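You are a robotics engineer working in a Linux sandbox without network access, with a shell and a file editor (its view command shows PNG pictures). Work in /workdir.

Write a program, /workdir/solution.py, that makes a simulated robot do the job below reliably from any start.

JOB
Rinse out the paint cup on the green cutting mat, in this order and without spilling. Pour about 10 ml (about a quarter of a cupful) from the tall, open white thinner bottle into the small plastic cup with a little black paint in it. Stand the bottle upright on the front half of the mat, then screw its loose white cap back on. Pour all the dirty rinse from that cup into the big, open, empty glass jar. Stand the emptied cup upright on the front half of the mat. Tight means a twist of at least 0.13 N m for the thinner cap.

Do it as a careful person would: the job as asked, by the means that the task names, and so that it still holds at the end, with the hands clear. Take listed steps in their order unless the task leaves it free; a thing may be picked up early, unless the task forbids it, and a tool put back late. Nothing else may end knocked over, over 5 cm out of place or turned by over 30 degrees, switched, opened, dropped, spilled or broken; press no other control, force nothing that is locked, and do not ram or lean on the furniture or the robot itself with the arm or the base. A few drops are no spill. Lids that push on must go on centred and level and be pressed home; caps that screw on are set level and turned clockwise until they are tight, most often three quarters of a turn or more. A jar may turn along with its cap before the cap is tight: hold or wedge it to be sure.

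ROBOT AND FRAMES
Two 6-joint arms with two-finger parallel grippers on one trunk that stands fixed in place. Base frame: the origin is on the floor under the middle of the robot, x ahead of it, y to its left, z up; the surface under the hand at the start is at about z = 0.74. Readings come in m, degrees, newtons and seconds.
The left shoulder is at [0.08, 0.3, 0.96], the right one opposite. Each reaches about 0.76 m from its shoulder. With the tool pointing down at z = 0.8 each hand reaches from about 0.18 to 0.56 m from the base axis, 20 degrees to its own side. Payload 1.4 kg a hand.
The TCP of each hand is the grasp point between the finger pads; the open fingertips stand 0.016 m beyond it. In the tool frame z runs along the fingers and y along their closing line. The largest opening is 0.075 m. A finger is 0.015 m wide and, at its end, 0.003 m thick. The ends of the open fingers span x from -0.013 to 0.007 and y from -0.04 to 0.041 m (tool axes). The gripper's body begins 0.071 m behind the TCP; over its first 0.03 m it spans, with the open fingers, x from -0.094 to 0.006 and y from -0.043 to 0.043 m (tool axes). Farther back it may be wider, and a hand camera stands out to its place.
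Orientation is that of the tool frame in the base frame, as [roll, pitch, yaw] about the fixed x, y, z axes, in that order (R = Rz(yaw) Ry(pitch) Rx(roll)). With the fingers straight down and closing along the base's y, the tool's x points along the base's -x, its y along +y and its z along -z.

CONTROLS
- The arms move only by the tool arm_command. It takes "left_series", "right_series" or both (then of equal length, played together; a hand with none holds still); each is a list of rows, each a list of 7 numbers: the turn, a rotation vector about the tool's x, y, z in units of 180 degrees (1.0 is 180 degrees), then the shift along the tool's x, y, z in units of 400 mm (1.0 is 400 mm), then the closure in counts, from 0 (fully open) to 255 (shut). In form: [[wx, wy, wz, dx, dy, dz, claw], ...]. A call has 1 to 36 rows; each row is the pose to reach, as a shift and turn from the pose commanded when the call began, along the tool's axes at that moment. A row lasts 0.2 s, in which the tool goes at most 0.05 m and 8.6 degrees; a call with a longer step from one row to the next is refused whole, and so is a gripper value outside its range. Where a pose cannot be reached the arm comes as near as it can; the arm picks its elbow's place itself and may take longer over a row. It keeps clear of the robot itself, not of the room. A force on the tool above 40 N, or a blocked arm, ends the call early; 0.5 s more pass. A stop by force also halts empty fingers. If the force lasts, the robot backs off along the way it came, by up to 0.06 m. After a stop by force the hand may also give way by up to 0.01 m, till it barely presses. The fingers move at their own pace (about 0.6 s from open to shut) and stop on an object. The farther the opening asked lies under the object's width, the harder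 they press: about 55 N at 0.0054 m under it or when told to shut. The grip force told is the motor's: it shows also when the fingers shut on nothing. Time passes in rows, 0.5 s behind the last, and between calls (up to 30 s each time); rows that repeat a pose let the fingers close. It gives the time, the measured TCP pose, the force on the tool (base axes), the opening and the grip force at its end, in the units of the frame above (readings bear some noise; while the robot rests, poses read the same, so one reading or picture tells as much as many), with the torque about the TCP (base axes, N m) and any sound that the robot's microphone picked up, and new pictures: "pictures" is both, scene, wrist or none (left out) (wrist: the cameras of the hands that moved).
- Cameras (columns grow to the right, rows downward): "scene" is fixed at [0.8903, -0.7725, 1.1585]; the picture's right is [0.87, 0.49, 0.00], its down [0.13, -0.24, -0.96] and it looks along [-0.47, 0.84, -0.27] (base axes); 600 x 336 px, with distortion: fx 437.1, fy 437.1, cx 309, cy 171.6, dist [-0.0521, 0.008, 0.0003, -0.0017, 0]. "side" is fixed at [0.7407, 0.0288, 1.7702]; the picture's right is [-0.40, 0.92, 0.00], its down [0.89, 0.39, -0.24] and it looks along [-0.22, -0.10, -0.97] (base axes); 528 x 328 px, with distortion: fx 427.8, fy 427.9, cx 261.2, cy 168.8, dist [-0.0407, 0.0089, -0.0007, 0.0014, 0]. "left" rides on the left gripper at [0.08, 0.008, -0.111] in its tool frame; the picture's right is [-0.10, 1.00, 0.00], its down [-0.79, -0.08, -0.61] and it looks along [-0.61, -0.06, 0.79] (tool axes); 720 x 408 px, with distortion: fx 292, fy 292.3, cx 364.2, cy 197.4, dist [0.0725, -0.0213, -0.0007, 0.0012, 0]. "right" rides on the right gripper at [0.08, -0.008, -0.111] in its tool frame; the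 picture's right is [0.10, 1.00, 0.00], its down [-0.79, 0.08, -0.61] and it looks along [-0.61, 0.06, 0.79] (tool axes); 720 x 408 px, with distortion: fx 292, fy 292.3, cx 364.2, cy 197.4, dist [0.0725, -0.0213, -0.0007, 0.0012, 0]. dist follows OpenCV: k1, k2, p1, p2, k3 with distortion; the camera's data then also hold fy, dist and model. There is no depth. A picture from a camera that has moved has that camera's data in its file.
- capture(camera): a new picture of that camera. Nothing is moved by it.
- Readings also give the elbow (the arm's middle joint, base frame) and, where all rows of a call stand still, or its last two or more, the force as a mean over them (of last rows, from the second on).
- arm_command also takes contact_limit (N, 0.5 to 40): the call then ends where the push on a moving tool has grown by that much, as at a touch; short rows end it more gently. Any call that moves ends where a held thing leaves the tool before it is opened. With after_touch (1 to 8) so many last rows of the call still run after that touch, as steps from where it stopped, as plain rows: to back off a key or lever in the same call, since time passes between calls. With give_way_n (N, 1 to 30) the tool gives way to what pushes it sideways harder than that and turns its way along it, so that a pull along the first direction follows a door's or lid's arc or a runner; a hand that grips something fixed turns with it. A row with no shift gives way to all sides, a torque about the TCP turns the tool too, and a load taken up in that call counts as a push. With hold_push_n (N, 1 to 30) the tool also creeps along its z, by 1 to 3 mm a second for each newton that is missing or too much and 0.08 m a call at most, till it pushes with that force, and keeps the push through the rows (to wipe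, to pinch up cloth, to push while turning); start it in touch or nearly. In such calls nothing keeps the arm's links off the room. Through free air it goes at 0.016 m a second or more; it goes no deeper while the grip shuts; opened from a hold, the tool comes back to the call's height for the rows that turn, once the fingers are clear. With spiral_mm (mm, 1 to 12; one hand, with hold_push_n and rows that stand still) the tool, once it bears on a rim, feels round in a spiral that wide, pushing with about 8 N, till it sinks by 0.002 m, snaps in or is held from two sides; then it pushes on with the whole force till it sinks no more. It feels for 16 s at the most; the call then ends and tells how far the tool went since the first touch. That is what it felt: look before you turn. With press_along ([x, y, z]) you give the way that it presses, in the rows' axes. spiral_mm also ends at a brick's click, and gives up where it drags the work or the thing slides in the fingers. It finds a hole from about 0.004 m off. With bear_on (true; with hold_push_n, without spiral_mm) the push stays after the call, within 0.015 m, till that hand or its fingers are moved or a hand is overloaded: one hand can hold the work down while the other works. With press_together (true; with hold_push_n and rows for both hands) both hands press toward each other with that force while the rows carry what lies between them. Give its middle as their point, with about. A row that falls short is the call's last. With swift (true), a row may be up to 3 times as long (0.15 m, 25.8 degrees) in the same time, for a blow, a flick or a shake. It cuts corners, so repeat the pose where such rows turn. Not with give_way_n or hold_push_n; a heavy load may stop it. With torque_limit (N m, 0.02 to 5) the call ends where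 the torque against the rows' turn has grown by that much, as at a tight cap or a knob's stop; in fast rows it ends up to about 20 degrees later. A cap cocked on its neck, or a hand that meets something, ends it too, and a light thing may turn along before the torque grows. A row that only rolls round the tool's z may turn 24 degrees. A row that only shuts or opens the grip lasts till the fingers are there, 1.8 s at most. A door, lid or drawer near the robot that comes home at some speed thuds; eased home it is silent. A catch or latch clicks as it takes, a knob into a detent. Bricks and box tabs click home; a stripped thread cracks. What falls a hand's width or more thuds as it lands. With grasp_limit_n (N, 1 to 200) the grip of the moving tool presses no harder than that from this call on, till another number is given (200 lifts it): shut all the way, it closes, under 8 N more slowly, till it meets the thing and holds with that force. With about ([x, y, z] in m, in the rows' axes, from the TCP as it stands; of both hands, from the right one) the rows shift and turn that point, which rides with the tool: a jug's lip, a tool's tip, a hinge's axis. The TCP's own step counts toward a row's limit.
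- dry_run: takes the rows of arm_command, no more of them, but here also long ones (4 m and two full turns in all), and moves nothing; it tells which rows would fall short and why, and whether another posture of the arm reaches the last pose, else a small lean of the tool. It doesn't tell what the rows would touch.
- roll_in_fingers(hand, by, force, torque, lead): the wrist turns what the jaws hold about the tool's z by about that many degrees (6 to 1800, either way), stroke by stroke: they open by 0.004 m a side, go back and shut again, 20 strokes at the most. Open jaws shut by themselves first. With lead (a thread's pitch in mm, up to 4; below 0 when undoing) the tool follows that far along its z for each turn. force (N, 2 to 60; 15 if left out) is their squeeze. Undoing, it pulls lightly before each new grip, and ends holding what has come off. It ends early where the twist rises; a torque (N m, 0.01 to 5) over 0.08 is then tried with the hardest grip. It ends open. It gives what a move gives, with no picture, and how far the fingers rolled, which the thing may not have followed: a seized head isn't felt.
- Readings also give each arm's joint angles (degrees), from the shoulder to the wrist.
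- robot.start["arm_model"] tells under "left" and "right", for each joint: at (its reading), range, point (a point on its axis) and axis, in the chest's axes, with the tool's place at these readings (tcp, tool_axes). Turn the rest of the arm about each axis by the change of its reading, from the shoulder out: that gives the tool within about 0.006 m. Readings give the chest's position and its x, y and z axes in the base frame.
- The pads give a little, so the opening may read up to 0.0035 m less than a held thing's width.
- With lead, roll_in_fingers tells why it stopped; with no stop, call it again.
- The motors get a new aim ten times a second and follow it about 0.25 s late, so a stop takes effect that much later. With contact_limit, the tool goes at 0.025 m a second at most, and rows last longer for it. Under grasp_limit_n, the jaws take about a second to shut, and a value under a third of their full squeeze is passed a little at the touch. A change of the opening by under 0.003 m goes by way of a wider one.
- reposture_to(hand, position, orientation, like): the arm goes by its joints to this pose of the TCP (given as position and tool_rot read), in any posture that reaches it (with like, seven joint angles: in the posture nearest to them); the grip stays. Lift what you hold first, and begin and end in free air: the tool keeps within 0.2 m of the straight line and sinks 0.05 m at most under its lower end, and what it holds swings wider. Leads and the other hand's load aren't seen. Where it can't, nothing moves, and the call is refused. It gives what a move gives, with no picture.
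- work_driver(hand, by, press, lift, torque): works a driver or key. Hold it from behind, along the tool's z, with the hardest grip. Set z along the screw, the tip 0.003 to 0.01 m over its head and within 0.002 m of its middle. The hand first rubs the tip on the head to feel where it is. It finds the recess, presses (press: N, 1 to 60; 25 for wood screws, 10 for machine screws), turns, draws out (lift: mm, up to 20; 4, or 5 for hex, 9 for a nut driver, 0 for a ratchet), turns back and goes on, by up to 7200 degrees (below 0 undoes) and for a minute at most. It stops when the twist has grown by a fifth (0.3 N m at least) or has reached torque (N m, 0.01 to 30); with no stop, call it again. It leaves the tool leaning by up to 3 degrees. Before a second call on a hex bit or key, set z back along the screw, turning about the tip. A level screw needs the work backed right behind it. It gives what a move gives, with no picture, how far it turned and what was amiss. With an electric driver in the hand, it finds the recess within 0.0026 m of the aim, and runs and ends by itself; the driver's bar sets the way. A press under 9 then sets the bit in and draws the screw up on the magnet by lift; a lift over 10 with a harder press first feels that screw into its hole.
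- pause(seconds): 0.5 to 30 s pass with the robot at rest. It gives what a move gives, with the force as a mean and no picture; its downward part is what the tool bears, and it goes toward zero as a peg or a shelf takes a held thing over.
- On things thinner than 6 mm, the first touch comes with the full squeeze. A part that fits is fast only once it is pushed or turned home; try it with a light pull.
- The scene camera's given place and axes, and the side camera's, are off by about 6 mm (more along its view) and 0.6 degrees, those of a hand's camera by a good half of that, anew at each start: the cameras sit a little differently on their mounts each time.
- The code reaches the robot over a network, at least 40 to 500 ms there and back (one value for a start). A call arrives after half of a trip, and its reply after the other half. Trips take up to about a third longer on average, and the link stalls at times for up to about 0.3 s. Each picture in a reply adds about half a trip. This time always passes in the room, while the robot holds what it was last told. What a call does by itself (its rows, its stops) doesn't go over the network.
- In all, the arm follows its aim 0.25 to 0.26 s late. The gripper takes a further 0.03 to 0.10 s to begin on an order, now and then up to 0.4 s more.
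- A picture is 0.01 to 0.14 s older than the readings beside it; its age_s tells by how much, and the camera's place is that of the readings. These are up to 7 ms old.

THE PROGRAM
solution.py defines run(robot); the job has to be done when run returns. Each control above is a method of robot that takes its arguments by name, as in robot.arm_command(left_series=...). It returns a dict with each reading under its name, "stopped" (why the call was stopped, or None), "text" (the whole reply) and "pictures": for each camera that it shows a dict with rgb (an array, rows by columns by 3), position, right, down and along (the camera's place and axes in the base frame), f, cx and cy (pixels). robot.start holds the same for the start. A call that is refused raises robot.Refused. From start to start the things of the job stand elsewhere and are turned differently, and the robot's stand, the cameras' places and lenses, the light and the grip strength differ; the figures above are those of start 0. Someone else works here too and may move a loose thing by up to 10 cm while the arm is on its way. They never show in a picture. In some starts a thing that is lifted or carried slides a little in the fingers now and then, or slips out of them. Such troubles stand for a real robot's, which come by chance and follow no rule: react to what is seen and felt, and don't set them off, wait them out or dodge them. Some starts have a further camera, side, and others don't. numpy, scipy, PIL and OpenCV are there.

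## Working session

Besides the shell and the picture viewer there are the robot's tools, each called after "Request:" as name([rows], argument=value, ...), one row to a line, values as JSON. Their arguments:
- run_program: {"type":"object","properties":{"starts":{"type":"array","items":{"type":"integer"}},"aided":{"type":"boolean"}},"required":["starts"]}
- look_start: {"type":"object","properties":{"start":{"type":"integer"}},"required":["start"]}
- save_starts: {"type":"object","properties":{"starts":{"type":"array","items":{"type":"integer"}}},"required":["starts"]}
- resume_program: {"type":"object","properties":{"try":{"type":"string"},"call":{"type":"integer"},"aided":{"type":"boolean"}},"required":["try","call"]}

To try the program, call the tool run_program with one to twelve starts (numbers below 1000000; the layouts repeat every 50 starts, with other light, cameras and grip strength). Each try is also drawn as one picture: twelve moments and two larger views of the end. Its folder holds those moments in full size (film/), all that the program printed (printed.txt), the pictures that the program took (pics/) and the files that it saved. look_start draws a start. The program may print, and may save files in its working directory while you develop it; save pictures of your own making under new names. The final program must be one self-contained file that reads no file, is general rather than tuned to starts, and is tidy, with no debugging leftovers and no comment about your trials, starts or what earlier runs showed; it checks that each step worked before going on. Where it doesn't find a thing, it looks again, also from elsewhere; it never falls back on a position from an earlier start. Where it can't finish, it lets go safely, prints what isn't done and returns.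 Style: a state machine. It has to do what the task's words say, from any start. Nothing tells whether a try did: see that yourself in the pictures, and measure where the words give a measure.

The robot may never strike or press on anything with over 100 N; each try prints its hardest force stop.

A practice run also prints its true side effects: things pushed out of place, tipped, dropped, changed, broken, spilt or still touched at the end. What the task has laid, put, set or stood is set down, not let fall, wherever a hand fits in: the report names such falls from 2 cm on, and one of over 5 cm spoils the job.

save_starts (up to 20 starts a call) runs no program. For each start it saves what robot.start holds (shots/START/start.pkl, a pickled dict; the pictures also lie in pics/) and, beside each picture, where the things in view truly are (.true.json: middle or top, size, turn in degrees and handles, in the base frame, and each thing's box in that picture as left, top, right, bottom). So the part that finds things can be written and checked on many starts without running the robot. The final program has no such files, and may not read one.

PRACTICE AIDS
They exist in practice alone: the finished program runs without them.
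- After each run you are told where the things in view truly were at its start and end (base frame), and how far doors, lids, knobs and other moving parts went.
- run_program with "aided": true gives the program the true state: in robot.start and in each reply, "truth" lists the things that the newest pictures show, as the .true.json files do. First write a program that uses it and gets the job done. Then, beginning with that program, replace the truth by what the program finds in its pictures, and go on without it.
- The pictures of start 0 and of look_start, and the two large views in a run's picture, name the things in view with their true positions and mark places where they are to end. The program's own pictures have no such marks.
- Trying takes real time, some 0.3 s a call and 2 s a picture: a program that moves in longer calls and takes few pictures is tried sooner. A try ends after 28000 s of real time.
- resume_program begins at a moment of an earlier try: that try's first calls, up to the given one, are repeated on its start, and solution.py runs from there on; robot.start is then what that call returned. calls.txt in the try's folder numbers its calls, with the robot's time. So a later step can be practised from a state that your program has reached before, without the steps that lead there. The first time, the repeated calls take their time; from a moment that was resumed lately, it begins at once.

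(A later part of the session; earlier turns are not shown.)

```bash
cd /workdir && cat src/e_plan.py
```

```text
# --------------------------------------------------------------------------- room for the arms

AMPLE_ROOM, GOOD_ROOM, LEAST_ROOM = 0.025, 0.018, 0.006
TRUNK_FRONT = 0.155
# Balls (x, y, z, radius) that cover the palm, its motors, and the camera with its boom.
HAND_BALLS = np.array([(x, y, -0.077, 0.016) for x in np.linspace(-0.08, -0.008, 4) for y in (-0.036, -0.012, 0.012, 0.036)]
                      + [(-0.044, 0, z, 0.036) for z in (-0.115, -0.145, -0.175)]
                      + [(x, y, -0.135 + 0.25 * x, 0.014) for x in (0, 0.025, 0.05) for y in (-0.014, 0.014)]
                      + [(0.086, y, -0.118, 0.021) for y in (-0.01, 0.01)])
# Radii of the balls that cover the wrist's motor, the forearm and the upper arm.
ARM_RADII = np.array([0.043, 0.036] + [0.045, 0.045, 0.045, 0.047, 0.053, 0.06, 0.068, 0.072] + [0.06, 0.05, 0.05])


def finger_balls(opening):
    balls = []
    for z in (0.015, 0.006, -0.004, -0.014, -0.024, -0.034, -0.045, -0.062):
        back, thick = (np.interp(-z, -FINGER_SECTIONS[:, 0], FINGER_SECTIONS[:, k]) for k in (1, 2))
        balls += [(x, side * (opening + thick) / 2, z, thick / 2) for side in (-1, 1)
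                  for x in np.linspace(FINGER_FRONT - thick / 3, back + thick / 2, int(2.5 - back / 0.025))]
    return np.array(balls)


def hand_balls(opening, load=()):
    """The balls that cover fingers, load and hand, in the tool frame."""
    return np.vstack([finger_balls(opening), np.pad(np.reshape(load, (-1, 3)), ((0, 0), (0, 1))), HAND_BALLS])


def arm_balls(arm, q, opening, load=()):
    """Centres, for each row of q, and radii of the balls that cover fingers, load, hand and arm."""
    tools, slopes, joints = arm.chain(q)
    local = hand_balls(opening, load)
    hand = local[:, :3] @ tools[:, :3, :3].transpose(0, 2, 1) + tools[:, None, :3, 3]
    axis = slopes[:, 3:, 4] * np.sign(arm.axes[4] @ (arm.points[4] - arm.points[3]))
    corners = joints[:, 4] + 0.025 * axis, joints[:, 3], joints[:, 2], joints[:, 1]
    links = [np.linspace(a, b, count, endpoint=False, axis=1) for a, b, count in zip(corners, corners[1:], (2, 7, 4))]
    return np.concatenate([hand, *links], 1), np.concatenate([local[:, 3], ARM_RADII])


def without(things, name):
    return {key: frame for key, frame in things.items() if key != name}


class Space:
    """The room that one arm has among the things, the clutter and the other arm.

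    held names what it carries, and grip is that thing's pose in the tool frame.
    """

    def __init__(self, bench, arm, things, other_balls=None, held=None, grip=None):
        self.bench, self.arm, self.things, self.other_balls = bench, arm, things, other_balls
        self.held, self.grip = held, grip

    def holding(self, name, grip):
        return Space(self.bench, self.arm, without(self.things, name), self.other_balls, name, grip)

    def beside(self, other_balls):
        return Space(self.bench, self.arm, self.things, other_balls, self.held, self.grip)

    def bulk(self, q, opening=None):
        """Balls that the other arm must keep clear of while this one takes all of these postures."""
        centres, radii = self.balls(q, opening)
        return centres.reshape(-1, 3), np.tile(radii, len(centres))

    def sweep(self, tools, opening=None):
        return self.bulk(self.arm.solve(tools)[0], opening)

    def balls(self, q, opening=None):
        shape = SHAPES.get(self.held)
        load = transform(self.grip, shape.surface) if shape else ()
        return arm_balls(self.arm, q, opening or (2 * shape.radius if shape else FULL_OPENING), load)

    def gaps(self, points, spared=None, count=None):
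        """How far points lie from all but the table; the first count of them may touch the spared thing."""
        gaps = self.bench.clutter_gap(points)
        for name, frame in self.things.items():
            gap = SHAPES[name].gap(transform(inverse(frame), points))
            if name == spared:
                gap[..., :count] = 1
                gap += 0.012
            gaps = np.minimum(gaps, gap)
        if self.other_balls:
            centres, radii = self.other_balls
            apart, nearest = cKDTree(centres).query(points, 4, distance_upper_bound=0.17)
            gaps = np.minimum(gaps, (apart - np.append(radii, 0)[nearest]).min(-1) - self.arm.berth)
        return gaps

    def clearance(self, q, touching=None, opening=None):
        """The least gap for each row of q. The fingers and the load may touch the table and the named thing."""
        centres, radii = self.balls(q, opening)
        hand = len(radii) - len(ARM_RADII)
        delicate = hand - len(HAND_BALLS)
        table = self.bench.table_gap(centres)
        table[:, :hand] = np.minimum(table[:, :hand], centres[:, :hand, 0] - TRUNK_FRONT - self.arm.berth)
        table[:, :delicate] += AMPLE_ROOM if touching else 0
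        return (np.minimum(table, self.gaps(centres, touching, delicate)) - radii).min(1)

    def room(self, courses, touching=None, opening=None):
        """For each course of tool poses, the least clearance; a joint near its limit counts as little."""
        courses = np.array(courses)
        room = np.full(len(courses), AMPLE_ROOM)
        for step in reversed(range(courses.shape[1])):
            alive = np.nonzero(room > LEAST_ROOM)[0]
            if len(alive):
                q, margins = self.arm.solve(courses[alive, step])
                room[alive] = np.minimum(room[alive], 0.002 * margins)
                alive, q = alive[margins > 0], q[margins > 0]
            if len(alive):
                room[alive] = np.minimum(room[alive], self.clearance(q, touching, opening))
        return room

    def detour(self, goal, back, height, bulge):
        """Joint angles and margins of a way that draws back, rises to a height, crosses over and comes down.

        Midway it bulges out from the shoulder. A held thing is kept upright on it.
        """
        arm, start = self.arm, self.arm.tool
        outward = [direction(bearing(arm, end[:3, 3])) for end in (start, goal)]
        first, last = (shifted(end, max(0, height - end[2, 3]) * UP - back * out) for end, out in zip((start, goal), outward))
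        rise, crossing, descent = straight(start, first), straight(first, last), straight(last, goal)
        if self.held or bulge:
            arc = bulge * np.sin(np.linspace(0, np.pi, len(crossing) + 1)[1:])
            return arm.solve(rise + [shifted(tool, out * unit(sum(outward))) for tool, out in zip(crossing, arc)] + descent)
        q, margins = arm.solve(rise + descent)
        return np.insert(q, len(rise), np.linspace(q[len(rise) - 1], q[len(rise)], 30), 0), margins

    def route(self, goal, least_height=0.0):
        """Joint angles along a free way to the tool pose, as direct as it can be; if possible, over least_height."""
        def length(detour):
            back, height, bulge = detour
            return back + height + abs(bulge) + 20 * max(0, least_height - height)

        def gaps(q):
            return np.array([self.clearance(q), self.beside(None).clearance(q)])

        arm, ends = self.arm, np.array([self.arm.tool[:3, 3], goal[:3, 3]])
        end_gaps = gaps(np.vstack([arm.q, arm.reach(goal)]))[:, None]
        heights = np.append(np.arange(ends[:, 2].min(), 0.42, 0.02), 0.42)
        best, least_lack = None, 0.01
        for detour in sorted(itertools.product((0, 0.07, 0.14), heights, (0, -0.05, 0.05, -0.11, 0.11)), key=length):
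            route, margins = self.detour(goal, *detour)
            if margins[1:].min() < 0:
                continue
            # Near a tight end the way may be as tight, but it has to open up from there.
            from_ends = np.linalg.norm(arm.chain(route)[0][:, None, :3, 3] - ends, axis=-1)
            wanted = np.minimum((end_gaps + 0.2 * from_ends).min(-1) - 0.006, GOOD_ROOM)
            lack = (wanted - gaps(route)).max()
            if lack < least_lack:
                best, least_lack = route, lack
            if lack < 0:
                break
        if best is None:
            raise Setback(f"there is no free way for the {arm.side} arm")
        return best


# --------------------------------------------------------------------------- plans

# A way to grasp: the tool's point that goes on the thing's axis, at which heights and pitches,
# the way in (along the heading and up), the squeeze in newtons, and how far it is then lifted.
CARRY_HEIGHT = 0.05
Grasp = namedtuple("Grasp", "point heights pitches approach force lift", defaults=[CARRY_HEIGHT])
WEIGHTS = {"bottle": 2.0, "cap": 0.0, "cup": 0.15}
GRASPS = {"bottle": Grasp((0, 0, -0.002), (0.105, 0.115, 0.095), (18, 23, 12), (-0.075, 0.015), 40),
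          "cap": Grasp((0.002, 0, 0.0105), (0.0105,), (54, 47, 62, 70, 42), (-0.03, 0.05), 40),
          "cup": Grasp((-0.005, 0, 0.003), (0.033,), (50, 42, 60, 75), (-0.04, 0.045), 12)}
STEADYING = Grasp((0, 0, 0.006), (0.055, 0.045, 0.065, 0.075), (14, 9, 19), (-0.06, 0.012), 40, 0.0)
Reach = namedtuple("Reach", "arm before tool")
Choice = namedtuple("Choice", "merit value")
READY_TILT = 64
FULL_TILTS = {BOTTLE: 92, CUP: 102}
# A lip that is raised by more than this might let the stream miss.
MOST_RISE = 0.018


def first_choice(choices):
    """The best of the choices, or the first that has good room."""
    best = None
    for choice in filter(None, choices):
        best = choice if best is None or choice.merit > best.merit else best
        if best.merit >= GOOD_ROOM:
            break
    return best


def weakest(choice, *conditions):
    """The choice, rated by the worst of it and of what must go with it."""
    return Choice(min(each.merit for each in (choice, *conditions)), choice.value) if choice and all(conditions) else None


def roundabout(*steps):
    """The merit of a way that takes extra steps."""
    return Choice(0.4 * min(step.merit for step in steps), None) if all(steps) else None


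def best_with(choices, condition):
    """The best of ranked choices, when each is rated along with the plan that condition makes for it."""
    best = None
    for choice in choices:
        if best and best.merit >= min(choice.merit - 0.002, GOOD_ROOM):
            break
        best = first_choice([best, weakest(choice, condition(choice.value))])
    return best


def decided(choice, purpose):
    if not choice:
        raise Setback(f"there is no room to {purpose}")
    return choice.value


def ranked(values, room, penalties):
    """The values that have enough room, by their room less their penalty."""
    merits = room - penalties
    return [Choice(merits[k], values[k]) for k in np.argsort(-merits) if room[k] > LEAST_ROOM]


def choose(values, room, penalties):
    return first_choice(ranked(values, room, penalties))


def bearing(arm, place):
    return heading_of(place[:2] - arm.points[0, :2])


def plan_grasp(space, name, grasp, pitches=None):
    """The tool poses before and at the grasp."""
    place = space.things[name][:3, 3]
    courses, penalties = [], []
    for swing, (rank, height), pitch in itertools.product(range(-72, 73, 8), enumerate(grasp.heights),
                                                          pitches or grasp.pitches):
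        heading = bearing(space.arm, place) + swing
        tool = tool_at(place + height * UP, heading, pitch, grasp.point)
        away = grasp.approach[0] * direction(heading) + grasp.approach[1] * UP
        courses.append([shifted(tool, away), shifted(tool, away / 2), tool, shifted(tool, grasp.lift * UP)])
        penalties.append(1e-4 * abs(swing) + 0.001 * (rank + grasp.pitches.index(pitch)))
    return choose([Reach(space.arm, *course[::2]) for course in courses], space.room(courses, name), np.array(penalties))


class Pour(namedtuple("Pour", "vessel target place heading spin veer")):
    """A way to pour from one shape into another that stands at a place.

    The vessel tilts toward the heading and is spun about its own axis by spin. While it is
    upright, the heading differs by veer, which eases the wrist.
    """

    def course(self, tilts, grip):
        """The tool's poses at these tilts, and how far each is raised to leave a gap under vessel and hand."""
        vessel, target, tilts = self.vessel, self.target, np.atleast_1d(tilts)
        headings = self.heading + np.interp(tilts, (0, READY_TILT - 4), (self.veer, 0))
        lip = pose(about_z(self.spin), (-vessel.profile[-1, 0], 0, -vessel.height)) @ inverse(grip)
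        over_rim = np.array([-0.25 * target.profile[-1, 0], 0, target.height + 0.014])
        tools = np.array([pose(about_z(heading), self.place) @ pose(about_y(tilt), over_rim)
                          for heading, tilt in zip(headings, tilts)]) @ lip
        balls = hand_balls(2 * vessel.radius, transform(grip, vessel.surface))
        centres = balls[:, :3] @ tools[:, :3, :3].transpose(0, 2, 1) + tools[:, None, :3, 3] - self.place
        aside = np.hypot(centres[..., 0], centres[..., 1]) - target.radius - balls[:, 3]
        floor = np.maximum(np.interp(aside, (0.002, 0.01, 0.05), (target.height + 0.012, target.height, 0.014)),
                           np.interp(tilts, (40, READY_TILT), (CARRY_HEIGHT, 0))[:, None] * (balls[:, 3] == 0))
        rises = np.maximum(0, (floor - centres[..., 2] + balls[:, 3]).max(1))
        tools[:, 2, 3] += rises
        return tools, rises

    def tools(self, tilts, grip):
        return self.course(tilts, grip)[0]


def plan_pours(space, target):
    """Ways to pour from the held vessel: which way to tilt it, and over which part of its rim."""
    place, shape, ahead = space.things[target][:3, 3], SHAPES[space.held], facing(inverse(space.grip))
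    # A cup's fingers flank its rim, so it must pour between them.
    sides = range(-48, 49, 16) if shape is CUP else (-105, -90, -75, -60, -45, -30, 30, 45, 60, 75, 90, 105)
    pours, courses, penalties = [], [], []
    for aside, side, veer in itertools.product(range(-180, 180, 10), sides, (0, -45, 45)):
        if veer and abs(wrapped(aside + side + veer)) >= abs(wrapped(aside + side)):
            continue
        pour = Pour(shape, SHAPES[target], place, bearing(space.arm, place) + aside, side - ahead, veer)
        tools, rises = pour.course(np.linspace(0, FULL_TILTS[shape], 8), space.grip)
        if rises[-1] < MOST_RISE:
            pours.append(pour)
            courses.append(tools)
            penalties.append(0.003 * abs(direction(aside)[0]) + 2e-5 * abs(veer) + 0.1 * rises[-1]
                             + (2e-6 * side ** 2 if shape is CUP else 2e-6 * (abs(side) - 75) ** 2))
    return ranked(pours, space.room(courses, target), np.array(penalties)) if pours else []


def plan_pour(space, target, other):
    """The best way to pour; from the bottle, it must be one that the other arm can watch."""
    pours = plan_pours(space, target)
    if space.held == "cup":
        return first_choice(pours)
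    watching, distinct = Space(space.bench, other, space.things), {}
    for choice in pours:
        distinct.setdefault((choice.value.heading, choice.value.spin), choice)
    return best_with(list(distinct.values())[:16], lambda pour: plan_watch(watching, space, pour))


def plan_take_and_pour(space, name, target, other):
    """A grasp of the vessel with which it can then be poured into the target."""
    def with_pour(grasp):
        holding = space.holding(name, inverse(grasp.value.tool) @ space.things[name])
        return weakest(grasp, plan_pour(holding, target, other))

    grasps = (plan_grasp(space, name, GRASPS[name], [pitch]) for pitch in GRASPS[name].pitches)
    return first_choice(map(with_pour, filter(None, grasps)))


def plan_set_down(space, site):
    """The pose in which the held thing is best stood on the site."""
    release = inverse(space.grip)
    ahead = bearing(space.arm, site) - facing(release)
    swings = np.arange(-72, 73, 12)
    frames = [pose(about_z(ahead + swing), site) for swing in swings]
    courses = [[shifted(frame @ release, 0.03 * UP), frame @ release] for frame in frames]
    exits = [[backed_off(course[1], GRASPS[space.held])] for course in courses]
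    empty = Space(space.bench, space.arm, space.things, space.other_balls)
    return choose(frames, np.minimum(space.room(courses, space.held, FULL_OPENING), empty.room(exits, space.held)),
                  1e-4 * np.abs(swings))


def backed_off(tool, grasp):
    return shifted(tool, grasp.approach[0] * direction(facing(tool)) + grasp.approach[1] * UP)


def free_sites(space, radius):
    """Places on the front half of the mat for a thing of this radius, and the bare mat around each."""
    bench = space.bench
    sites = cells_in(bench.low + (0.04, 0), bench.high, 0.015).reshape(-1, 3)
    sites = sites[bench.on_front_half(sites, 0.015)]
    spare = np.minimum(space.gaps(sites), space.gaps(sites + 0.036 * UP)) - radius
    return sites[spare > 0.008], spare[spare > 0.008]


def plan_site(space, *prospects):
    """Where to stand the held thing. Each prospect plans a later step for the things as they then stand."""
    def test(stage, frame):
        if stage == 0:
            return plan_set_down(space, frame[:3, 3])
        return weakest(Choice(1, frame), prospects[stage - 1]({**space.things, space.held: frame}))

    # Best first: a site is only tested further while no other promises more. Its weakest merits count first.
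    queue = [([-min(spare - 0.003, GOOD_ROOM)] + [-GOOD_ROOM] * (len(prospects) + 1), 0,
              distance(site, space.arm.tool[:3, 3]), rank, standing(site))
             for rank, (site, spare) in enumerate(zip(*free_sites(space, SHAPES[space.held].radius)))]
    heapq.heapify(queue)
    while queue:
        lacks, passed, way, rank, frame = heapq.heappop(queue)
        if -passed > len(prospects):
            return Choice(-lacks[0], frame)
        if choice := test(-passed, frame):
            lacks = sorted(lacks + [-choice.merit], reverse=True)[:-1]
            heapq.heappush(queue, (lacks, passed - 1, way, rank, choice.value))
    return None


# Heights of the cap's lower edge when it hovers over the neck, has caught on it, is set on it and is screwed home.
CAP_HOVER, CAP_CAUGHT, CAP_SET, CAP_HOME = 0.195, 0.175, 0.169, 0.166
STROKE, STROKE_OPENING = 60, 0.045
Capping = namedtuple("Capping", "arm pitch heading hold")


def stroke_pose(place, heading, pitch, lift=0.0):
    return tool_at(place + (CAP_HOME + 0.0065 + lift) * UP, heading, pitch, GRASPS["cap"].point)


def plan_capping(space, holder, pitches):
    """For each pitch, the heading at which the strokes begin, and the other arm's low grasp of the bottle."""
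    steadying = Space(space.bench, holder, space.things)
    place, swings = space.things["bottle"][:3, 3], np.arange(-48, 49, 8)
    headings = bearing(space.arm, place) + STROKE / 2 + swings
    for pitch in pitches:
        def strokes(heading):
            return [stroke_pose(place, heading - turn, pitch, lift)
                    for turn, lift in ((0, 0.04), (STROKE, 0.04), (STROKE / 2, 0), (0, 0), (STROKE, 0))]

        def hold(heading):
            return plan_grasp(steadying.beside(space.sweep(strokes(heading), STROKE_OPENING)), "bottle", STEADYING)

        room = space.room([*map(strokes, headings)], "bottle", STROKE_OPENING)
        if best := best_with(ranked(headings, room, 1e-4 * np.abs(swings)), hold):
            yield Choice(best.merit, Capping(space.arm, pitch, best.value, hold(best.value).value))


def plan_take_cap(space, holder):
    """A grasp of the cap with which it can be screwed on while the other arm steadies the bottle."""
    grasp = GRASPS["cap"]
    return first_choice(weakest(plan_grasp(space, "cap", grasp, [capping.value.pitch]), capping)
                        for capping in plan_capping(space, holder, grasp.pitches))


def look_pose(arm, target, reach, elevation, heading, dip=15, squint=0):
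    """The tool pose whose camera sees the target dip degrees under the middle of its picture, then turned aside by squint."""
    camera = target - reach * (about_z(heading) @ about_y(elevation))[:, 0]
    return tool_at(camera, heading + squint, elevation + 37.7 - dip, arm.mount[:3, 3])


def plan_look(space, target, subject, reach, elevation, heading):
    """A pose, near the one asked for, from which the camera has a free sight of the subject at the target."""
    options = np.array(list(itertools.product((1, 1.15, 1.3, 1.5, 1.75, 2), (0, -12, -6, 6, 14),
                                              range(-60, 61, 15), (15, 24, 4), (0, -25, 25))))
    tools = np.array([look_pose(space.arm, target, reach * further, elevation + higher, heading + aside, dip, squint)
                      for further, higher, aside, dip, squint in options])
    sight = np.linspace(target, (tools @ space.arm.mount)[:, :3, 3], 30, axis=1)[:, 3:]
    room = space.room(tools[:, None])
    if subject:
        room = np.minimum(room, space.gaps(sight, subject).min(1) - 0.008)
    penalties = np.abs(options - (1, 0, 0, 15, 0)) @ (0.018, 2e-4, 1e-4, 8e-5, 3e-5) + 0.005 * (options[:, 1] < -10)
    return choose(tools, room, penalties)


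def plan_watch(space, pourer, pour, elevation=54):
    """Where the free hand sees into the cup while the bottle is poured; pourer is the other hand's space."""
    centres, radii = pourer.sweep(pour.tools(np.linspace(READY_TILT, FULL_TILTS[BOTTLE], 5), pourer.grip))
    return plan_look(space.beside((centres, 1.3 * radii)), pour.place + 0.012 * UP, "cup", 0.25, elevation, pour.heading + 180)


def rest_pose(arm, middle):
    """Drawn back to the arm's own side, with the camera on the mat."""
    camera = arm.points[0] * (1, 1, 0) + (0.16, 0.11 * np.sign(arm.points[0, 1]), 0.35)
    return tool_at(camera, np.clip(heading_of(middle - camera), -45, 45), 50, arm.mount[:3, 3])
```

```bash
cd /workdir && cat src/a_base.py src/c_arm.py
```

```text
"""Rinse out a paint cup: pour thinner into it, cap the bottle, empty the cup into the jar.

Places are given in the mat's frame: its axes follow the printed grid, x and y are close to
those of the robot's base, and z is the height over the mat. Every picture from a hand camera
is located on that grid, which also calibrates the arm. The things are solids of revolution
and are found by their outlines. Lengths are in metres; angles are in degrees, except for
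joint angles and rotation vectors, which are in radians.
"""
import heapq
import itertools
from collections import Counter, namedtuple

import cv2
import numpy as np
from scipy import ndimage
from scipy.spatial import cKDTree
from scipy.spatial.transform import Rotation

TABLE_HEIGHT = 0.742
GRID_PITCH = 0.0254
UP = np.array([0.0, 0.0, 1.0])


class Setback(Exception):
    """A step did not work; the state machine decides how to go on."""


class Stop(Setback):
    """The robot ended a move early."""


def succeeds(action, *arguments):
    try:
        action(*arguments)
    except Setback:
        return False
    return True


# --------------------------------------------------------------------------- geometry

def rotation(vector):
    return cv2.Rodrigues(np.asarray(vector, float).reshape(3, 1))[0]


def rotation_vector(matrix):
    return Rotation.from_matrix(matrix).as_rotvec()


def about_y(degrees):
    return rotation([0, np.radians(degrees), 0])


def about_z(degrees):
    return rotation([0, 0, np.radians(degrees)])


def pose(axes, place):
    result = np.eye(4)
    result[:3, :3], result[:3, 3] = axes, place
    return result


def standing(xy, z=0.0):
    return pose(np.eye(3), [xy[0], xy[1], z])


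def inverse(frame):
    return pose(frame[:3, :3].T, -frame[:3, :3].T @ frame[:3, 3])


def transform(frame, points):
    return np.asarray(points) @ frame[:3, :3].T + frame[:3, 3]


def shifted(frame, shift):
    return pose(frame[:3, :3], frame[:3, 3] + shift)


def turned(frame, turn, pivot):
    return pose(turn @ frame[:3, :3], pivot + turn @ (frame[:3, 3] - pivot))


def nudged(frame, twist):
    """The frame shifted by twist[:3] and turned about its own origin by twist[3:]."""
    return pose(rotation(twist[3:]) @ frame[:3, :3], frame[:3, 3] + twist[:3])


def twist_between(start, end):
    turn = cv2.Rodrigues(end[:3, :3] @ start[:3, :3].T)[0].ravel()
    return np.concatenate([end[:3, 3] - start[:3, 3], turn])


def unit(vectors):
    return vectors / (np.linalg.norm(vectors, axis=-1, keepdims=True) + 1e-12)


def distance(a, b):
    return float(np.linalg.norm(np.subtract(a, b)))


def direction(heading):
    return about_z(heading)[:, 0]


def wrapped(angle):
    return (angle + 180) % 360 - 180


def heading_of(vector):
    return float(np.degrees(np.arctan2(vector[1], vector[0])))


def tilt_of(frame):
    return float(np.degrees(np.arccos(np.clip(frame[2, 2], -1, 1))))


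def facing(tool):
    """The heading of a hand that is held with its camera underneath or behind."""
    return heading_of(tool[:3, 2] - tool[:3, 0])


def tool_axes(heading, pitch):
    """Fingers along the heading, pitch below level, closing level, camera underneath."""
    return about_z(heading) @ about_y(90 + pitch)


def tool_at(place, heading, pitch, point=(0, 0, 0)):
    """The tool pose that has the given point of the tool frame at the place."""
    axes = tool_axes(heading, pitch)
    return pose(axes, place - axes @ point)


# --------------------------------------------------------------------------- arms

JOINTS = [0, 1, 3, 4, 5, 6]
# How far each joint trails its command while it slides against its friction.
FRICTION_LAG = np.radians([0.14, 0.65, 0.40, 0.22, 0.18, 0.20])
STIFFNESS = np.array([75, 75, 75, 17, 10, 8])  # N m a radian
# How far each link trails its motor.
BACKLASH = np.radians([0.15, 0.04, 0.01, 0.01, 0.03, 0.03])
HAND_MIDDLE = np.array([-0.035, 0, -0.1])
# Calibration terms: the joints' offsets, sag and play, and twists of the arm's base and of the camera's seat.
OFFSET, SAG, PLAY, BASE, SEAT = (slice(first, first + 6) for first in range(0, 30, 6))
CALIBRATION_SPREAD = np.concatenate([np.radians([0.4, 0.7, 0.9, 2.5, 2.5, 2.5]), np.radians([0, 0.15, 0.15, 0.2, 0.1, 0]),
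                                     np.radians([0.05, 0.03, 0.04, 0.05, 0.08, 0.08]),
                                     [0.0025, 0.0025, 0.002], np.radians([0.3, 0.5, 0]),
                                     [0.0006] * 3, np.radians([0.3] * 3)])
USUAL_SAG = np.radians([0, -0.27, 0, -0.35, -0.05, 0])
USUAL_LEAN = np.radians([0, -0.8, 0])


class Arm:
    """Kinematics and calibration of one arm. Joint angles q are true ones unless called a reading."""

    def __init__(self, side, start):
        self.side = side
        model = start["arm_model"][side]
        chest = pose(np.array(start["chest axes"]).T, start["chest position"] - TABLE_HEIGHT * UP)
        self.home = np.radians(model["at"])[JOINTS]
        self.limits = np.radians(model["range"])[JOINTS].T
        self.axes = unit(np.array(model["axis"])[JOINTS]) @ chest[:3, :3].T
        self.points = transform(chest, np.array(model["point"])[JOINTS])
        self.home_tool = chest @ pose(Rotation.from_matrix(np.array(model["tool_axes"]).T).as_matrix(), model["tcp"])
        self.terms = np.concatenate([np.zeros(6), USUAL_SAG, np.zeros(9), USUAL_LEAN, np.zeros(6)])
        self.home_levers = self.levers(self.home[None], HAND_MIDDLE)
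        # The readings are more nearly right about the TCP's place than about the tool's turn.
        spread = np.diag(CALIBRATION_SPREAD)
        spread[BASE][:3] -= self.chain(self.home[None])[1][0, :3] @ spread[OFFSET]
        self.covariance = spread @ spread.T
        self.reading, self.slack = self.home, np.zeros(6)
        self.read(start)
        self.mount = inverse(self.chain(self.reading[None], as_read=True)[0][0]) @ View(start["pictures"][side]).pose
        self.command, self.sliding = self.reading.copy(), np.zeros(6)
        self.claw = 0
        self.held, self.grip, self.width = None, None, None
        self.way_out = None
        self.lift, self.lift_point = 0.0, np.zeros(3)
        self.berth = 0.0

    def chain(self, q, as_read=False):
        """Tool poses, Jacobians and points on the joint axes for rows of joint angles."""
        base = np.eye(4) if as_read else nudged(self.home_tool, self.terms[BASE]) @ inverse(self.home_tool)
        turn, shift = np.tile(base[:3, :3], (len(q), 1, 1)), np.tile(base[:3, 3], (len(q), 1))
        axes, points = [], []
        for axis, point, angle in zip(self.axes, self.points, (q - self.home).T):
            axes.append(turn @ axis)
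            points.append(turn @ point + shift)
            turn = turn @ Rotation.from_rotvec(angle[:, None] * axis).as_matrix()
            shift = points[-1] - turn @ point
        tools = np.tile(np.eye(4), (len(q), 1, 1))
        tools[:, :3, :3], tools[:, :3, 3] = turn, shift
        tools = tools @ self.home_tool
        axes, points = np.stack(axes, 1), np.stack(points, 1)
        slopes = np.concatenate([np.cross(axes, tools[:, None, :3, 3] - points), axes], 2)
        return tools, slopes.transpose(0, 2, 1), points

    def levers(self, q, point):
        """The lever arm, about each joint, of an upward force at a point of the tool frame."""
        tools, slopes, _ = self.chain(q)
        return slopes[:, 2] + np.einsum("nij,ni->nj", slopes[:, 3:], np.cross(tools[:, :3, :3] @ point, UP))

    def solve(self, goals):
        """Joint angles for tool poses, and by how many degrees each stays inside the arm's limits."""
        goals = np.array(goals).reshape(-1, 4, 4)
        places = goals[:, :3, 3]
        q = np.tile(self.home, (len(goals), 1))
        reach, home_reach = places - self.points[0], self.home_tool[:3, 3] - self.points[0]
        q[:, 0] += self.axes[0, 2] * (np.arctan2(reach[:, 1], reach[:, 0]) - np.arctan2(*home_reach[1::-1]))
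        low, high = self.limits + (np.maximum(self.terms[OFFSET], 0), np.minimum(self.terms[OFFSET], 0))
        low[2] = np.radians(22)  # keeps the elbow bent
        weights = np.array([1, 1, 1, 0.2, 0.2, 0.2])
        busy = np.ones(len(goals), bool)
        for _ in range(30):
            tools, slopes, _ = self.chain(q[busy])
            turns = Rotation.from_matrix(goals[busy, :3, :3] @ tools[:, :3, :3].transpose(0, 2, 1)).as_rotvec()
            miss = np.column_stack([places[busy] - tools[:, :3, 3], turns]) * weights
            size = np.linalg.norm(miss, axis=1)
            slopes = (slopes * weights[:, None]).transpose(0, 2, 1)
            damping = (1e-7 + 0.05 * size ** 2)[:, None, None] * np.eye(6)
            step = np.linalg.solve(slopes @ slopes.transpose(0, 2, 1) + damping, slopes @ miss[..., None])[..., 0]
            q[busy] = np.clip(q[busy] + step / np.maximum(1, 2 * np.abs(step).max(1, keepdims=True)), low, high)
            busy[busy] = size > 1e-4
            if not busy.any():
                break
        return q, np.where(busy, -1, np.degrees(np.minimum(q - low, high - q).min(1)))

    def reach(self, goals):
        """Joint angles for tool poses that must all be within reach."""
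        q, margins = self.solve(goals)
        if margins.min() < 0:
            raise Setback(f"the {self.side} arm cannot reach so far")
        return q

    def offsets(self, q):
        """True joint angles less their readings, and how that varies with the sag terms."""
        lever = (self.levers(q, HAND_MIDDLE) - self.home_levers) / 0.3
        return self.terms[OFFSET] + self.terms[SAG] * lever + self.terms[PLAY], lever

    def read(self, reply):
        joints = np.radians(reply[self.side + "_joint angles"])[JOINTS]
        tools, slopes, _ = self.chain(joints[None], as_read=True)
        slope = slopes[0, :3]
        miss = reply[self.side + "_position"] - TABLE_HEIGHT * UP - tools[0, :3, 3]
        joints += slope.T @ np.linalg.solve(slope @ slope.T + 0.02 * np.eye(3), miss)
        kept = np.ones(len(self.terms))
        kept[PLAY] = 0.95 * np.exp(-np.abs(joints - self.reading) / np.radians(15))
        self.terms *= kept
        self.covariance = self.covariance * np.outer(kept, kept) + np.diag((1 - kept ** 2) * CALIBRATION_SPREAD ** 2)
        self.reading, self.slack = joints, np.clip(self.slack + joints - self.reading, -BACKLASH, BACKLASH)
        self.opening = reply[self.side + "_gripper_width"]
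        self.force = np.array(reply[self.side + "_force"])
        self.torque = np.array(reply[self.side + "_ft_torque"])

    @property
    def q(self):
        return self.reading - self.slack + self.offsets(self.reading[None])[0][0]

    @property
    def tool(self):
        return self.chain(self.q[None])[0][0]

    @property
    def load(self):
        """The pose of the held thing."""
        return self.tool @ self.grip

    @property
    def still_holds(self):
        return self.held is not None and abs(self.opening - self.width) < 0.005

    def camera_for(self, tool):
        return tool @ nudged(np.eye(4), self.terms[SEAT]) @ self.mount

    def camera_slope(self):
        """How the camera's pose changes with the calibration terms."""
        tool, slope = self.tool, np.zeros((6, len(self.terms)))
        joints = self.chain(self.q[None])[1][0]
        slope[:, OFFSET] = slope[:, PLAY] = joints
        slope[:, SAG] = joints * self.offsets(self.reading[None])[1]
        slope[:, BASE] = np.eye(6)
        slope[:3, BASE][:, 3:] = np.cross(np.eye(3), (tool - self.home_tool)[:3, 3]).T
        slope[:, SEAT] = np.kron(np.eye(2), tool[:3, :3])
        slope[:3] += np.cross(slope[3:].T, (self.camera_for(tool) - tool)[:3, 3]).T
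        return slope

    def learn(self, camera, noise):
        """Adjusts the calibration to a measured camera pose with the covariance noise."""
        before = self.terms.copy()
        for _ in range(3):
            slope = self.camera_slope()
            gain = self.covariance @ slope.T @ np.linalg.inv(slope @ self.covariance @ slope.T + noise)
            miss = twist_between(self.camera_for(self.tool), camera)
            self.terms = before + gain @ (miss + slope @ (self.terms - before))
        self.covariance = self.covariance - gain @ slope @ self.covariance

    def locate(self, picture, origin):
        """Makes a view of a picture from this hand, and learns from the grid in it.

        origin is a crossing of the grid; the first picture that shows the grid fixes it.
        """
        view = View(picture)
        view.pose = self.camera_for(self.tool)
        slope = self.camera_slope()
        floor = np.diag([0.0001] * 3 + [0.0003] * 3) ** 2
        found = locate_on_grid(view, slope @ self.covariance @ slope.T + floor)
        if found:
            camera, information, crossing = found
            noise = np.linalg.inv(information + np.eye(6)) + floor
            # Turn and height come first: they tell which cell of the grid lies under the camera.
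            self.learn(camera, 4 * noise + np.diag([1, 1, 0, 0, 0, 0]))
            slide = (self.camera_for(self.tool) - camera)[:2, 3]
            origin = crossing + slide if origin is None else origin
            slide += off_grid(origin - crossing - slide)
            self.learn(shifted(camera, [*slide, 0]), noise)
        view.pose, view.on_grid = self.camera_for(self.tool), bool(found)
        view.attach(self.tool, self.opening)
        return view, origin

    def commands(self, path):
        """What to command so that the soft joints follow the path despite their friction.

        The tool then also pulls upward with self.lift newtons at self.lift_point.
        """
        readings, result = path - self.offsets(path)[0], []
        for previous, reading in zip([self.reading - self.slack, *readings], readings):
            self.sliding = np.clip(self.sliding + (reading - previous) / np.radians(0.15), -1, 1)
            result.append(reading + (FRICTION_LAG + BACKLASH) * self.sliding)
        return result + self.lift * self.levers(path, self.lift_point) / STIFFNESS

    def rows(self, commands):
        tools = self.chain(np.vstack([self.command, commands]), as_read=True)[0]
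        steps = inverse(tools[0]) @ tools[1:]
        return [[*map(float, rotation_vector(step[:3, :3]) / np.pi), *map(float, step[:3, 3] / 0.4), self.claw]
                for step in steps]

    def timed(self, route, pace):
        """Joint angles, one set a row, that run through the route with a soft start and stop.

        At pace 1 the tool goes up to 0.035 m or 6 degrees in a row.
        """
        route = np.vstack([self.q, route])
        fine = np.vstack([np.linspace(a, b, 12, endpoint=False) for a, b in zip(route, route[1:])] + [route[-1]])
        tools = self.chain(fine)[0]
        twists = np.array([twist_between(a, b) for a, b in zip(tools, tools[1:])])
        effort = np.max([np.linalg.norm(twists[:, :3], axis=1) / 0.035,
                         np.linalg.norm(twists[:, 3:], axis=1) / np.radians(6),
                         np.abs(np.diff(fine, axis=0)).max(1) / np.radians(10)], 0)
        along = np.concatenate([[0], np.cumsum(effort / pace + 1e-9)])
        count = int(along[-1] + min(3, 1 + 3 * along[-1]))
        speeds = np.minimum(np.minimum(np.arange(count), np.arange(count)[::-1]) + 1, 3)
        marks = np.cumsum(speeds) / speeds.sum() * along[-1]
        return np.column_stack([np.interp(marks, along, joint) for joint in fine.T])


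def straight(start, end, point=(0, 0, 0)):
    """Poses from start (left out) to end that carry the given point of the frame along a line."""
    a, b = transform(start, point), transform(end, point)
    turn = twist_between(start, end)[3:]
    count = int(max(distance(a, b) / 0.015, np.linalg.norm(turn) / np.radians(6))) + 1
    result = []
    for share in np.arange(1, count + 1) / count:
        axes = rotation(share * turn) @ start[:3, :3]
        result.append(pose(axes, a + share * (b - a) - axes @ point))
    return result


def through(*poses):
    return [step for start, end in zip(poses, poses[1:]) for step in straight(start, end)]


class Body:
    """Moves the arms and takes their pictures."""

    def __init__(self, robot):
        self.robot = robot
        self.left, self.right = self.arms = [Arm(side, robot.start) for side in ("left", "right")]
        self.origin = None

    def other(self, arm):
        return self.left if arm is self.right else self.right

    def call(self, control, commands, **options):
        try:
            return control(**{arm.side + "_series": arm.rows(rows) for arm, rows in commands.items()}, **options)
        except self.robot.Refused as refusal:
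            for arm in commands:
                arm.command = arm.reading.copy()
            raise Setback(f"a move was refused ({refusal})") from refusal

    def rehearse(self, commands):
        """The robot knows its own bulk best. If it would halt the move, the arms keep a wider berth from then on."""
        if "would meet" in self.call(self.robot.dry_run, commands)["text"]:
            for arm in self.arms:
                arm.berth += 0.005
            raise Setback("the robot would meet itself")

    def send(self, commands, **options):
        """Sends rows of joint commands; raises Stop if the robot does not play them out."""
        reply = self.call(self.robot.arm_command, commands, **options)
        for arm in self.arms:
            arm.read(reply)
        stop = reply["stopped"]
        for arm, rows in commands.items():
            arm.command = np.array(arm.reading if reply["stopped"] else rows[-1])
            if not reply["stopped"] and f"{arm.side} hand out of reach" in reply["text"]:
                arm.command = arm.reading + FRICTION_LAG * arm.sliding
                if np.abs(arm.command - rows[-1]).max() > np.radians(2.5):
                    stop = f"the {arm.side} arm fell short"
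        if stop:
            raise Stop(stop)
        return reply

    def play(self, paths, learn=0.5, rest=0, **options):
        """Plays timed paths. The share learn of a miss at their end is made up for from then on."""
        count = max(map(len, paths.values())) + rest
        paths = {arm: np.pad(path, ((0, count - len(path)), (0, 0)), "edge") for arm, path in paths.items()}
        commands = {arm: arm.commands(path) for arm, path in paths.items()}
        for first in range(0, count, 36):
            part = {arm: rows[first:first + 36] for arm, rows in commands.items()}
            self.rehearse(part)
            reply = self.send(part, **options)
        for arm, path in paths.items():
            arm.command += learn * np.clip(arm.q - path[-1], -0.02, 0.02)
        return reply

    def inch(self, arm, joints, axes, shift):
        """Shifts the tool a little along some axes by as many joints; friction holds the other joints still."""
        steps = np.zeros(6)
        steps[joints] = np.linalg.solve(arm.chain(arm.q[None])[1][0][np.ix_(axes, joints)], shift)
        steps = np.where(np.abs(steps) < np.radians(0.06), 0, np.clip(steps, -0.05, 0.05))
        sliding = np.where(steps, np.sign(steps), arm.sliding)
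        start = arm.command + 0.8 * FRICTION_LAG * (sliding - arm.sliding)
        arm.sliding = sliding
        self.send({arm: np.linspace(start, start + steps, 2 + int(np.linalg.norm(shift) / 0.0015))})

    def follow(self, arm, poses, pace=1.0, **options):
        return self.play({arm: arm.timed(arm.reach(poses), pace)}, **options)

    def move(self, arm, goal, pace=1.0, **options):
        return self.follow(arm, straight(arm.tool, goal), pace, **options)

    def wait(self, arm, rows=2, **options):
        return self.send({arm: np.tile(arm.command, (rows, 1))}, **options)

    def set_grip(self, arm, opening, force=200):
        arm.claw = int(round(255 * (1 - opening / FULL_OPENING)))
        try:
            self.wait(arm, grasp_limit_n=force)
        except Stop:
            self.wait(arm)

    def look(self, arm, picture=None):
        picture = picture or self.robot.capture(camera=arm.side)["pictures"][arm.side]
        view, self.origin = arm.locate(picture, self.origin)
        return view
```

```bash
cd /workdir && cat dev/h.py dev/ed.py dev/log.py dev/e7.py dev/mk.sh; ls; ls runs 2>/dev/null | tail -12
```

```text
import sys; sys.path[:0]=['/workdir','/workdir/dev']
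from mont import *
import time
for f in sorted(glob.glob('/workdir/src/[a-y]_*.py')): exec(compile(open(f).read(),f,'exec'))
np.set_printoptions(suppress=True,linewidth=200)
class Fake:
    class Refused(Exception): pass
    def __init__(s,start): s.start=start
S7=[0,1,2,3,7,8,14,20,27,31,36,43]
def tr(i):
    t={}
    for x in truth(i%50): t.setdefault(x['name'],np.array(x.get('centre',x.get('top'))))
    m=t['green cutting mat']
    return dict(mat=m[:2],bottle=t['thinner bottle'][:2],cup=t['paint cup'][:2],jar=t['waste jar'][:2],cap=m[:2]+(0.05,0.01),spare=m[:2]+(-0.014,0.095))
def survey(i,verbose=False):
    d=pickle.load(open(f'/workdir/runs/007_start{i}/data.pkl','rb'))
    b=Body(Fake(d['start'])); views=[]
    for arm in b.arms:
        v=View(d['start']['pictures'][arm.side]); m=inverse(arm.tool)@v.pose
        arm.mount=fit_mount([r['pictures'][arm.side] for r in d['replies']],m)
        if verbose>1: print(arm.side,'mount',(twist_between(m,arm.mount)*([1000]*3+[57.3]*3)).round(1))
    for r in d['replies']:
        for arm in b.arms:
            arm.read(r); t0=arm.tool; v=b.look(arm,r['pictures'][arm.side]); v.side=arm.side; views.append(v)
            if verbose: print(arm.side,v.on_grid,v.dbg,(getattr(v,"slide",np.zeros(2))*1000).round(1),(twist_between(t0,arm.tool)*([1000]*3+[57.3]*3)).round(1), (arm.terms[BASE]*1000).round(1), np.degrees(arm.terms[OFFSET]).round(1))
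    b.off=off_grid(b.origin-tr(i)['mat']-(0.0110,0.0207))
    return d,b,views
def u8(v): return np.ascontiguousarray(v.rgb.clip(0,255).astype(np.uint8))
def draw_shape(im,v,shape,frame,scale=1,org=(0,0),col=(255,0,0)):
    p,t=shape.edges(transform(inverse(frame),v.pose[:3,3])); px=v.project(transform(frame,p))
    for x,y in (px-org+0.5)*scale-0.5: cv2.circle(im,(int(round(x)),int(round(y))),1 if scale>2 else 0,col,-1)
def crop(v,centre,half,size=320,shapes=(),flip=True):
    c=v.project(np.array(centre)); hp=int(half*v.matrix[0,0]/((centre-v.pose[:3,3])@v.pose[:3,2]))+1
    org=c.round().astype(int)-hp; s=size/(2*hp)
    im=np.pad(u8(v),((900,900),(900,900),(0,0)))[org[1]+900:org[1]+900+2*hp,org[0]+900:org[0]+900+2*hp]
    im=cv2.resize(im,(size,size),interpolation=cv2.INTER_CUBIC)
    for sh,fr in shapes: draw_shape(im,v,sh,fr,s,org)
    return im[::-1,::-1] if flip else im
def unpack(p):
    if isinstance(p,list): return [unpack(x) for x in p]
    v=View(dict(rgb=cv2.imdecode(p['png'],1),f=p['matrix'][0,0],fy=p['matrix'][1,1],cx=p['matrix'][0,2],cy=p['matrix'][1,2],dist=p['dist'],right=[1,0,0],down=[0,1,0],along=[0,0,1],position=np.zeros(3)))
    v.pose=p['pose']
    if p['tool'] is not None: v.attach(p['tool'],p['opening'])
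    return v
def runlog(n,s): return pickle.load(open(f'/workdir/runs/{n:03d}_start{s}/data.pkl','rb'))
class Replay:
    class Refused(Exception): pass
    def __init__(s,n,st):
        s.dir=f'/workdir/runs/{n:03d}_start{st}'; d=runlog(n,st); s.calls=d['calls']; s.k=0
        s.start=d.get('start') or pickle.load(open(f'/workdir/runs/007_start{st}/data.pkl','rb'))['start']
        s.groups=sorted({f.split('/')[-1][:3] for f in glob.glob(s.dir+'/pics/*.png')})
        if 'pictures' not in s.start: s.start['pictures']=s.pics()
        else: s.groups.pop(0)
    def pics(s):
        g=s.groups.pop(0)
        return {f.split('_')[-1][:-4]:dict(json.load(open(f[:-3]+'json')),rgb=cv2.imread(f)[...,::-1]) for f in glob.glob(f'{s.dir}/pics/{g}_*.png')}
    def __getattr__(s,n):
        def f(**k):
            if s.k>=len(s.calls): raise EOFError
            m,kk,r=s.calls[s.k]; s.k+=1; assert m==n,(m,n,s.k)
            return dict(r,pictures=s.pics() if n=='capture' or 'pictures' in kk else {})
        return f
def module_of(n,st):
    import types; m=types.ModuleType('sol'); exec(compile(open(f'/workdir/runs/{n:03d}_start{st}/solution.py').read(),'sol','exec'),m.__dict__); return m
def draw_support(v,shape,frame):
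    im=u8(v); p,t=shape.edges(transform(inverse(frame),v.pose[:3,3])); p,t=transform(frame,p),t@frame[:3,:3].T
    seen=v.sees(p); px,nr=edge_pixels(v,p[seen],t[seen]); o,s=edge_candidates(v,px,nr,shape.kinds[seen],4); sup=(s*np.exp(-0.5*o**2)).max(1)
    for (x,y),q in zip(px,sup): cv2.circle(im,(int(round(x)),int(round(y))),1,(0,255,0) if q>0.5 else (255,255,0) if q>0.25 else (255,0,0),-1)
    return im
def label(im,text):
    im=np.ascontiguousarray(im); cv2.putText(im,text,(2,14),0,0.5,(0,0,0),3); cv2.putText(im,text,(2,14),0,0.5,(255,255,0)); return im

def job_at(n,s,c):
    """the Job of run n (its own code) as it stood when it wanted call c+1, rebuilt with the present classes"""
    import os
    p=f'/workdir/runs/{n:03d}_start{s}/job{c}.pkl'
    if not os.path.exists(p):
        m=module_of(n,s); sys.modules['sol']=m; r=Replay(n,s); r.calls=r.calls[:c]; m.note=lambda *a,**k:None; m.print=lambda *a:None
        j=m.Job(m.Spy(r))
        try: j.run()
        except EOFError: pass
        j.body.robot=None
        class P(pickle.Pickler):
            def persistent_id(self,o): return next((k for k,v in m.__dict__.items() if v is o),None) if isinstance(o,m.Shape) else None
        P(open(p,'wb')).dump(j)
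    class U(pickle.Unpickler):
        def find_class(self,mod,name): return globals()[name] if mod=='sol' else super().find_class(mod,name)
        def persistent_load(self,k): return globals()[k]
    return U(open(p,'rb')).load()
def note(*a,**k): pass
def edit(f,*pairs):
    p='/workdir/'+f if '/' in f else __import__('glob').glob(f'/workdir/src/{f}_*.py')[0]; s=open(p).read()
    for pr in pairs:
        if len(pr)==2:
            assert pr[0] in s,('missing',pr[0][:60]); s=s.replace(*pr)
        else:
            i=s.index(pr[0]); j=s.index(pr[1],i+1) if pr[1] else len(s); s=s[:i]+pr[2]+s[j:]
    open(p,'w').write(s)

import pickle, traceback, time as _time
LOG = []
def _fmt(x):
    if isinstance(x, np.ndarray): return '[' + ' '.join(('%.2f' if np.abs(x).max() < 1 else '%.1f') % v for v in x.ravel()) + ']'
    if isinstance(x, (float, np.floating)): return '%.2f' % x
    return str(x)
def _pack(v):
    if isinstance(v, View): return dict(png=cv2.imencode('.png', v.rgb.astype(np.uint8))[1], matrix=v.matrix, dist=v.distortion, pose=v.pose, tool=v.tool, opening=v.opening)
    if isinstance(v, list): return [_pack(x) for x in v]
    return v
def note(*a, **k):
    text = ' '.join(_fmt(x) for x in a)
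    LOG.append(dict(label=a[0], args=[str(x) if isinstance(x, (Exception, tuple)) else x for x in a[1:]], text=text, call=len(Spy.calls), **{n: _pack(v) for n, v in k.items()}))
class Spy:
    calls = []
    def __init__(s, r): s.r = r; s.start = r.start; s.Refused = r.Refused
    def __getattr__(s, n):
        def f(**k):
            r = getattr(s.r, n)(**k); Spy.calls.append((n, k, {a: b for a, b in r.items() if a != 'pictures'})); return r
        return f
def logged(main, robot):
    try: main(Spy(robot))
    except Exception: note('CRASH', traceback.format_exc()); print(traceback.format_exc()[-600:])
    open('log.txt', 'w').write(''.join('%d c%d %s\n' % (i, l['call'], l['text']) for i, l in enumerate(LOG)))
    pickle.dump(dict(log=LOG, calls=Spy.calls, start={a: b for a, b in robot.start.items() if a != 'pictures'}), open('data.pkl', 'wb'))
def run(robot): logged(lambda r: Job(r).run(), robot)
#!/bin/bash
cd /workdir; cat src/[a-f]_*.py dev/log.py dev/${1:-e7}.py > solution.py; python3 -c "import ast;ast.parse(open('solution.py').read())"; date
dev
ld.py
mont.py
pics
runs
shots
solution.py
src
start0
v
025_start324
025_start340
026_start400
026_start402
026_start406
026_start411
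026_start415
026_start418
026_start421
026_start433
026_start7
026_start8
```

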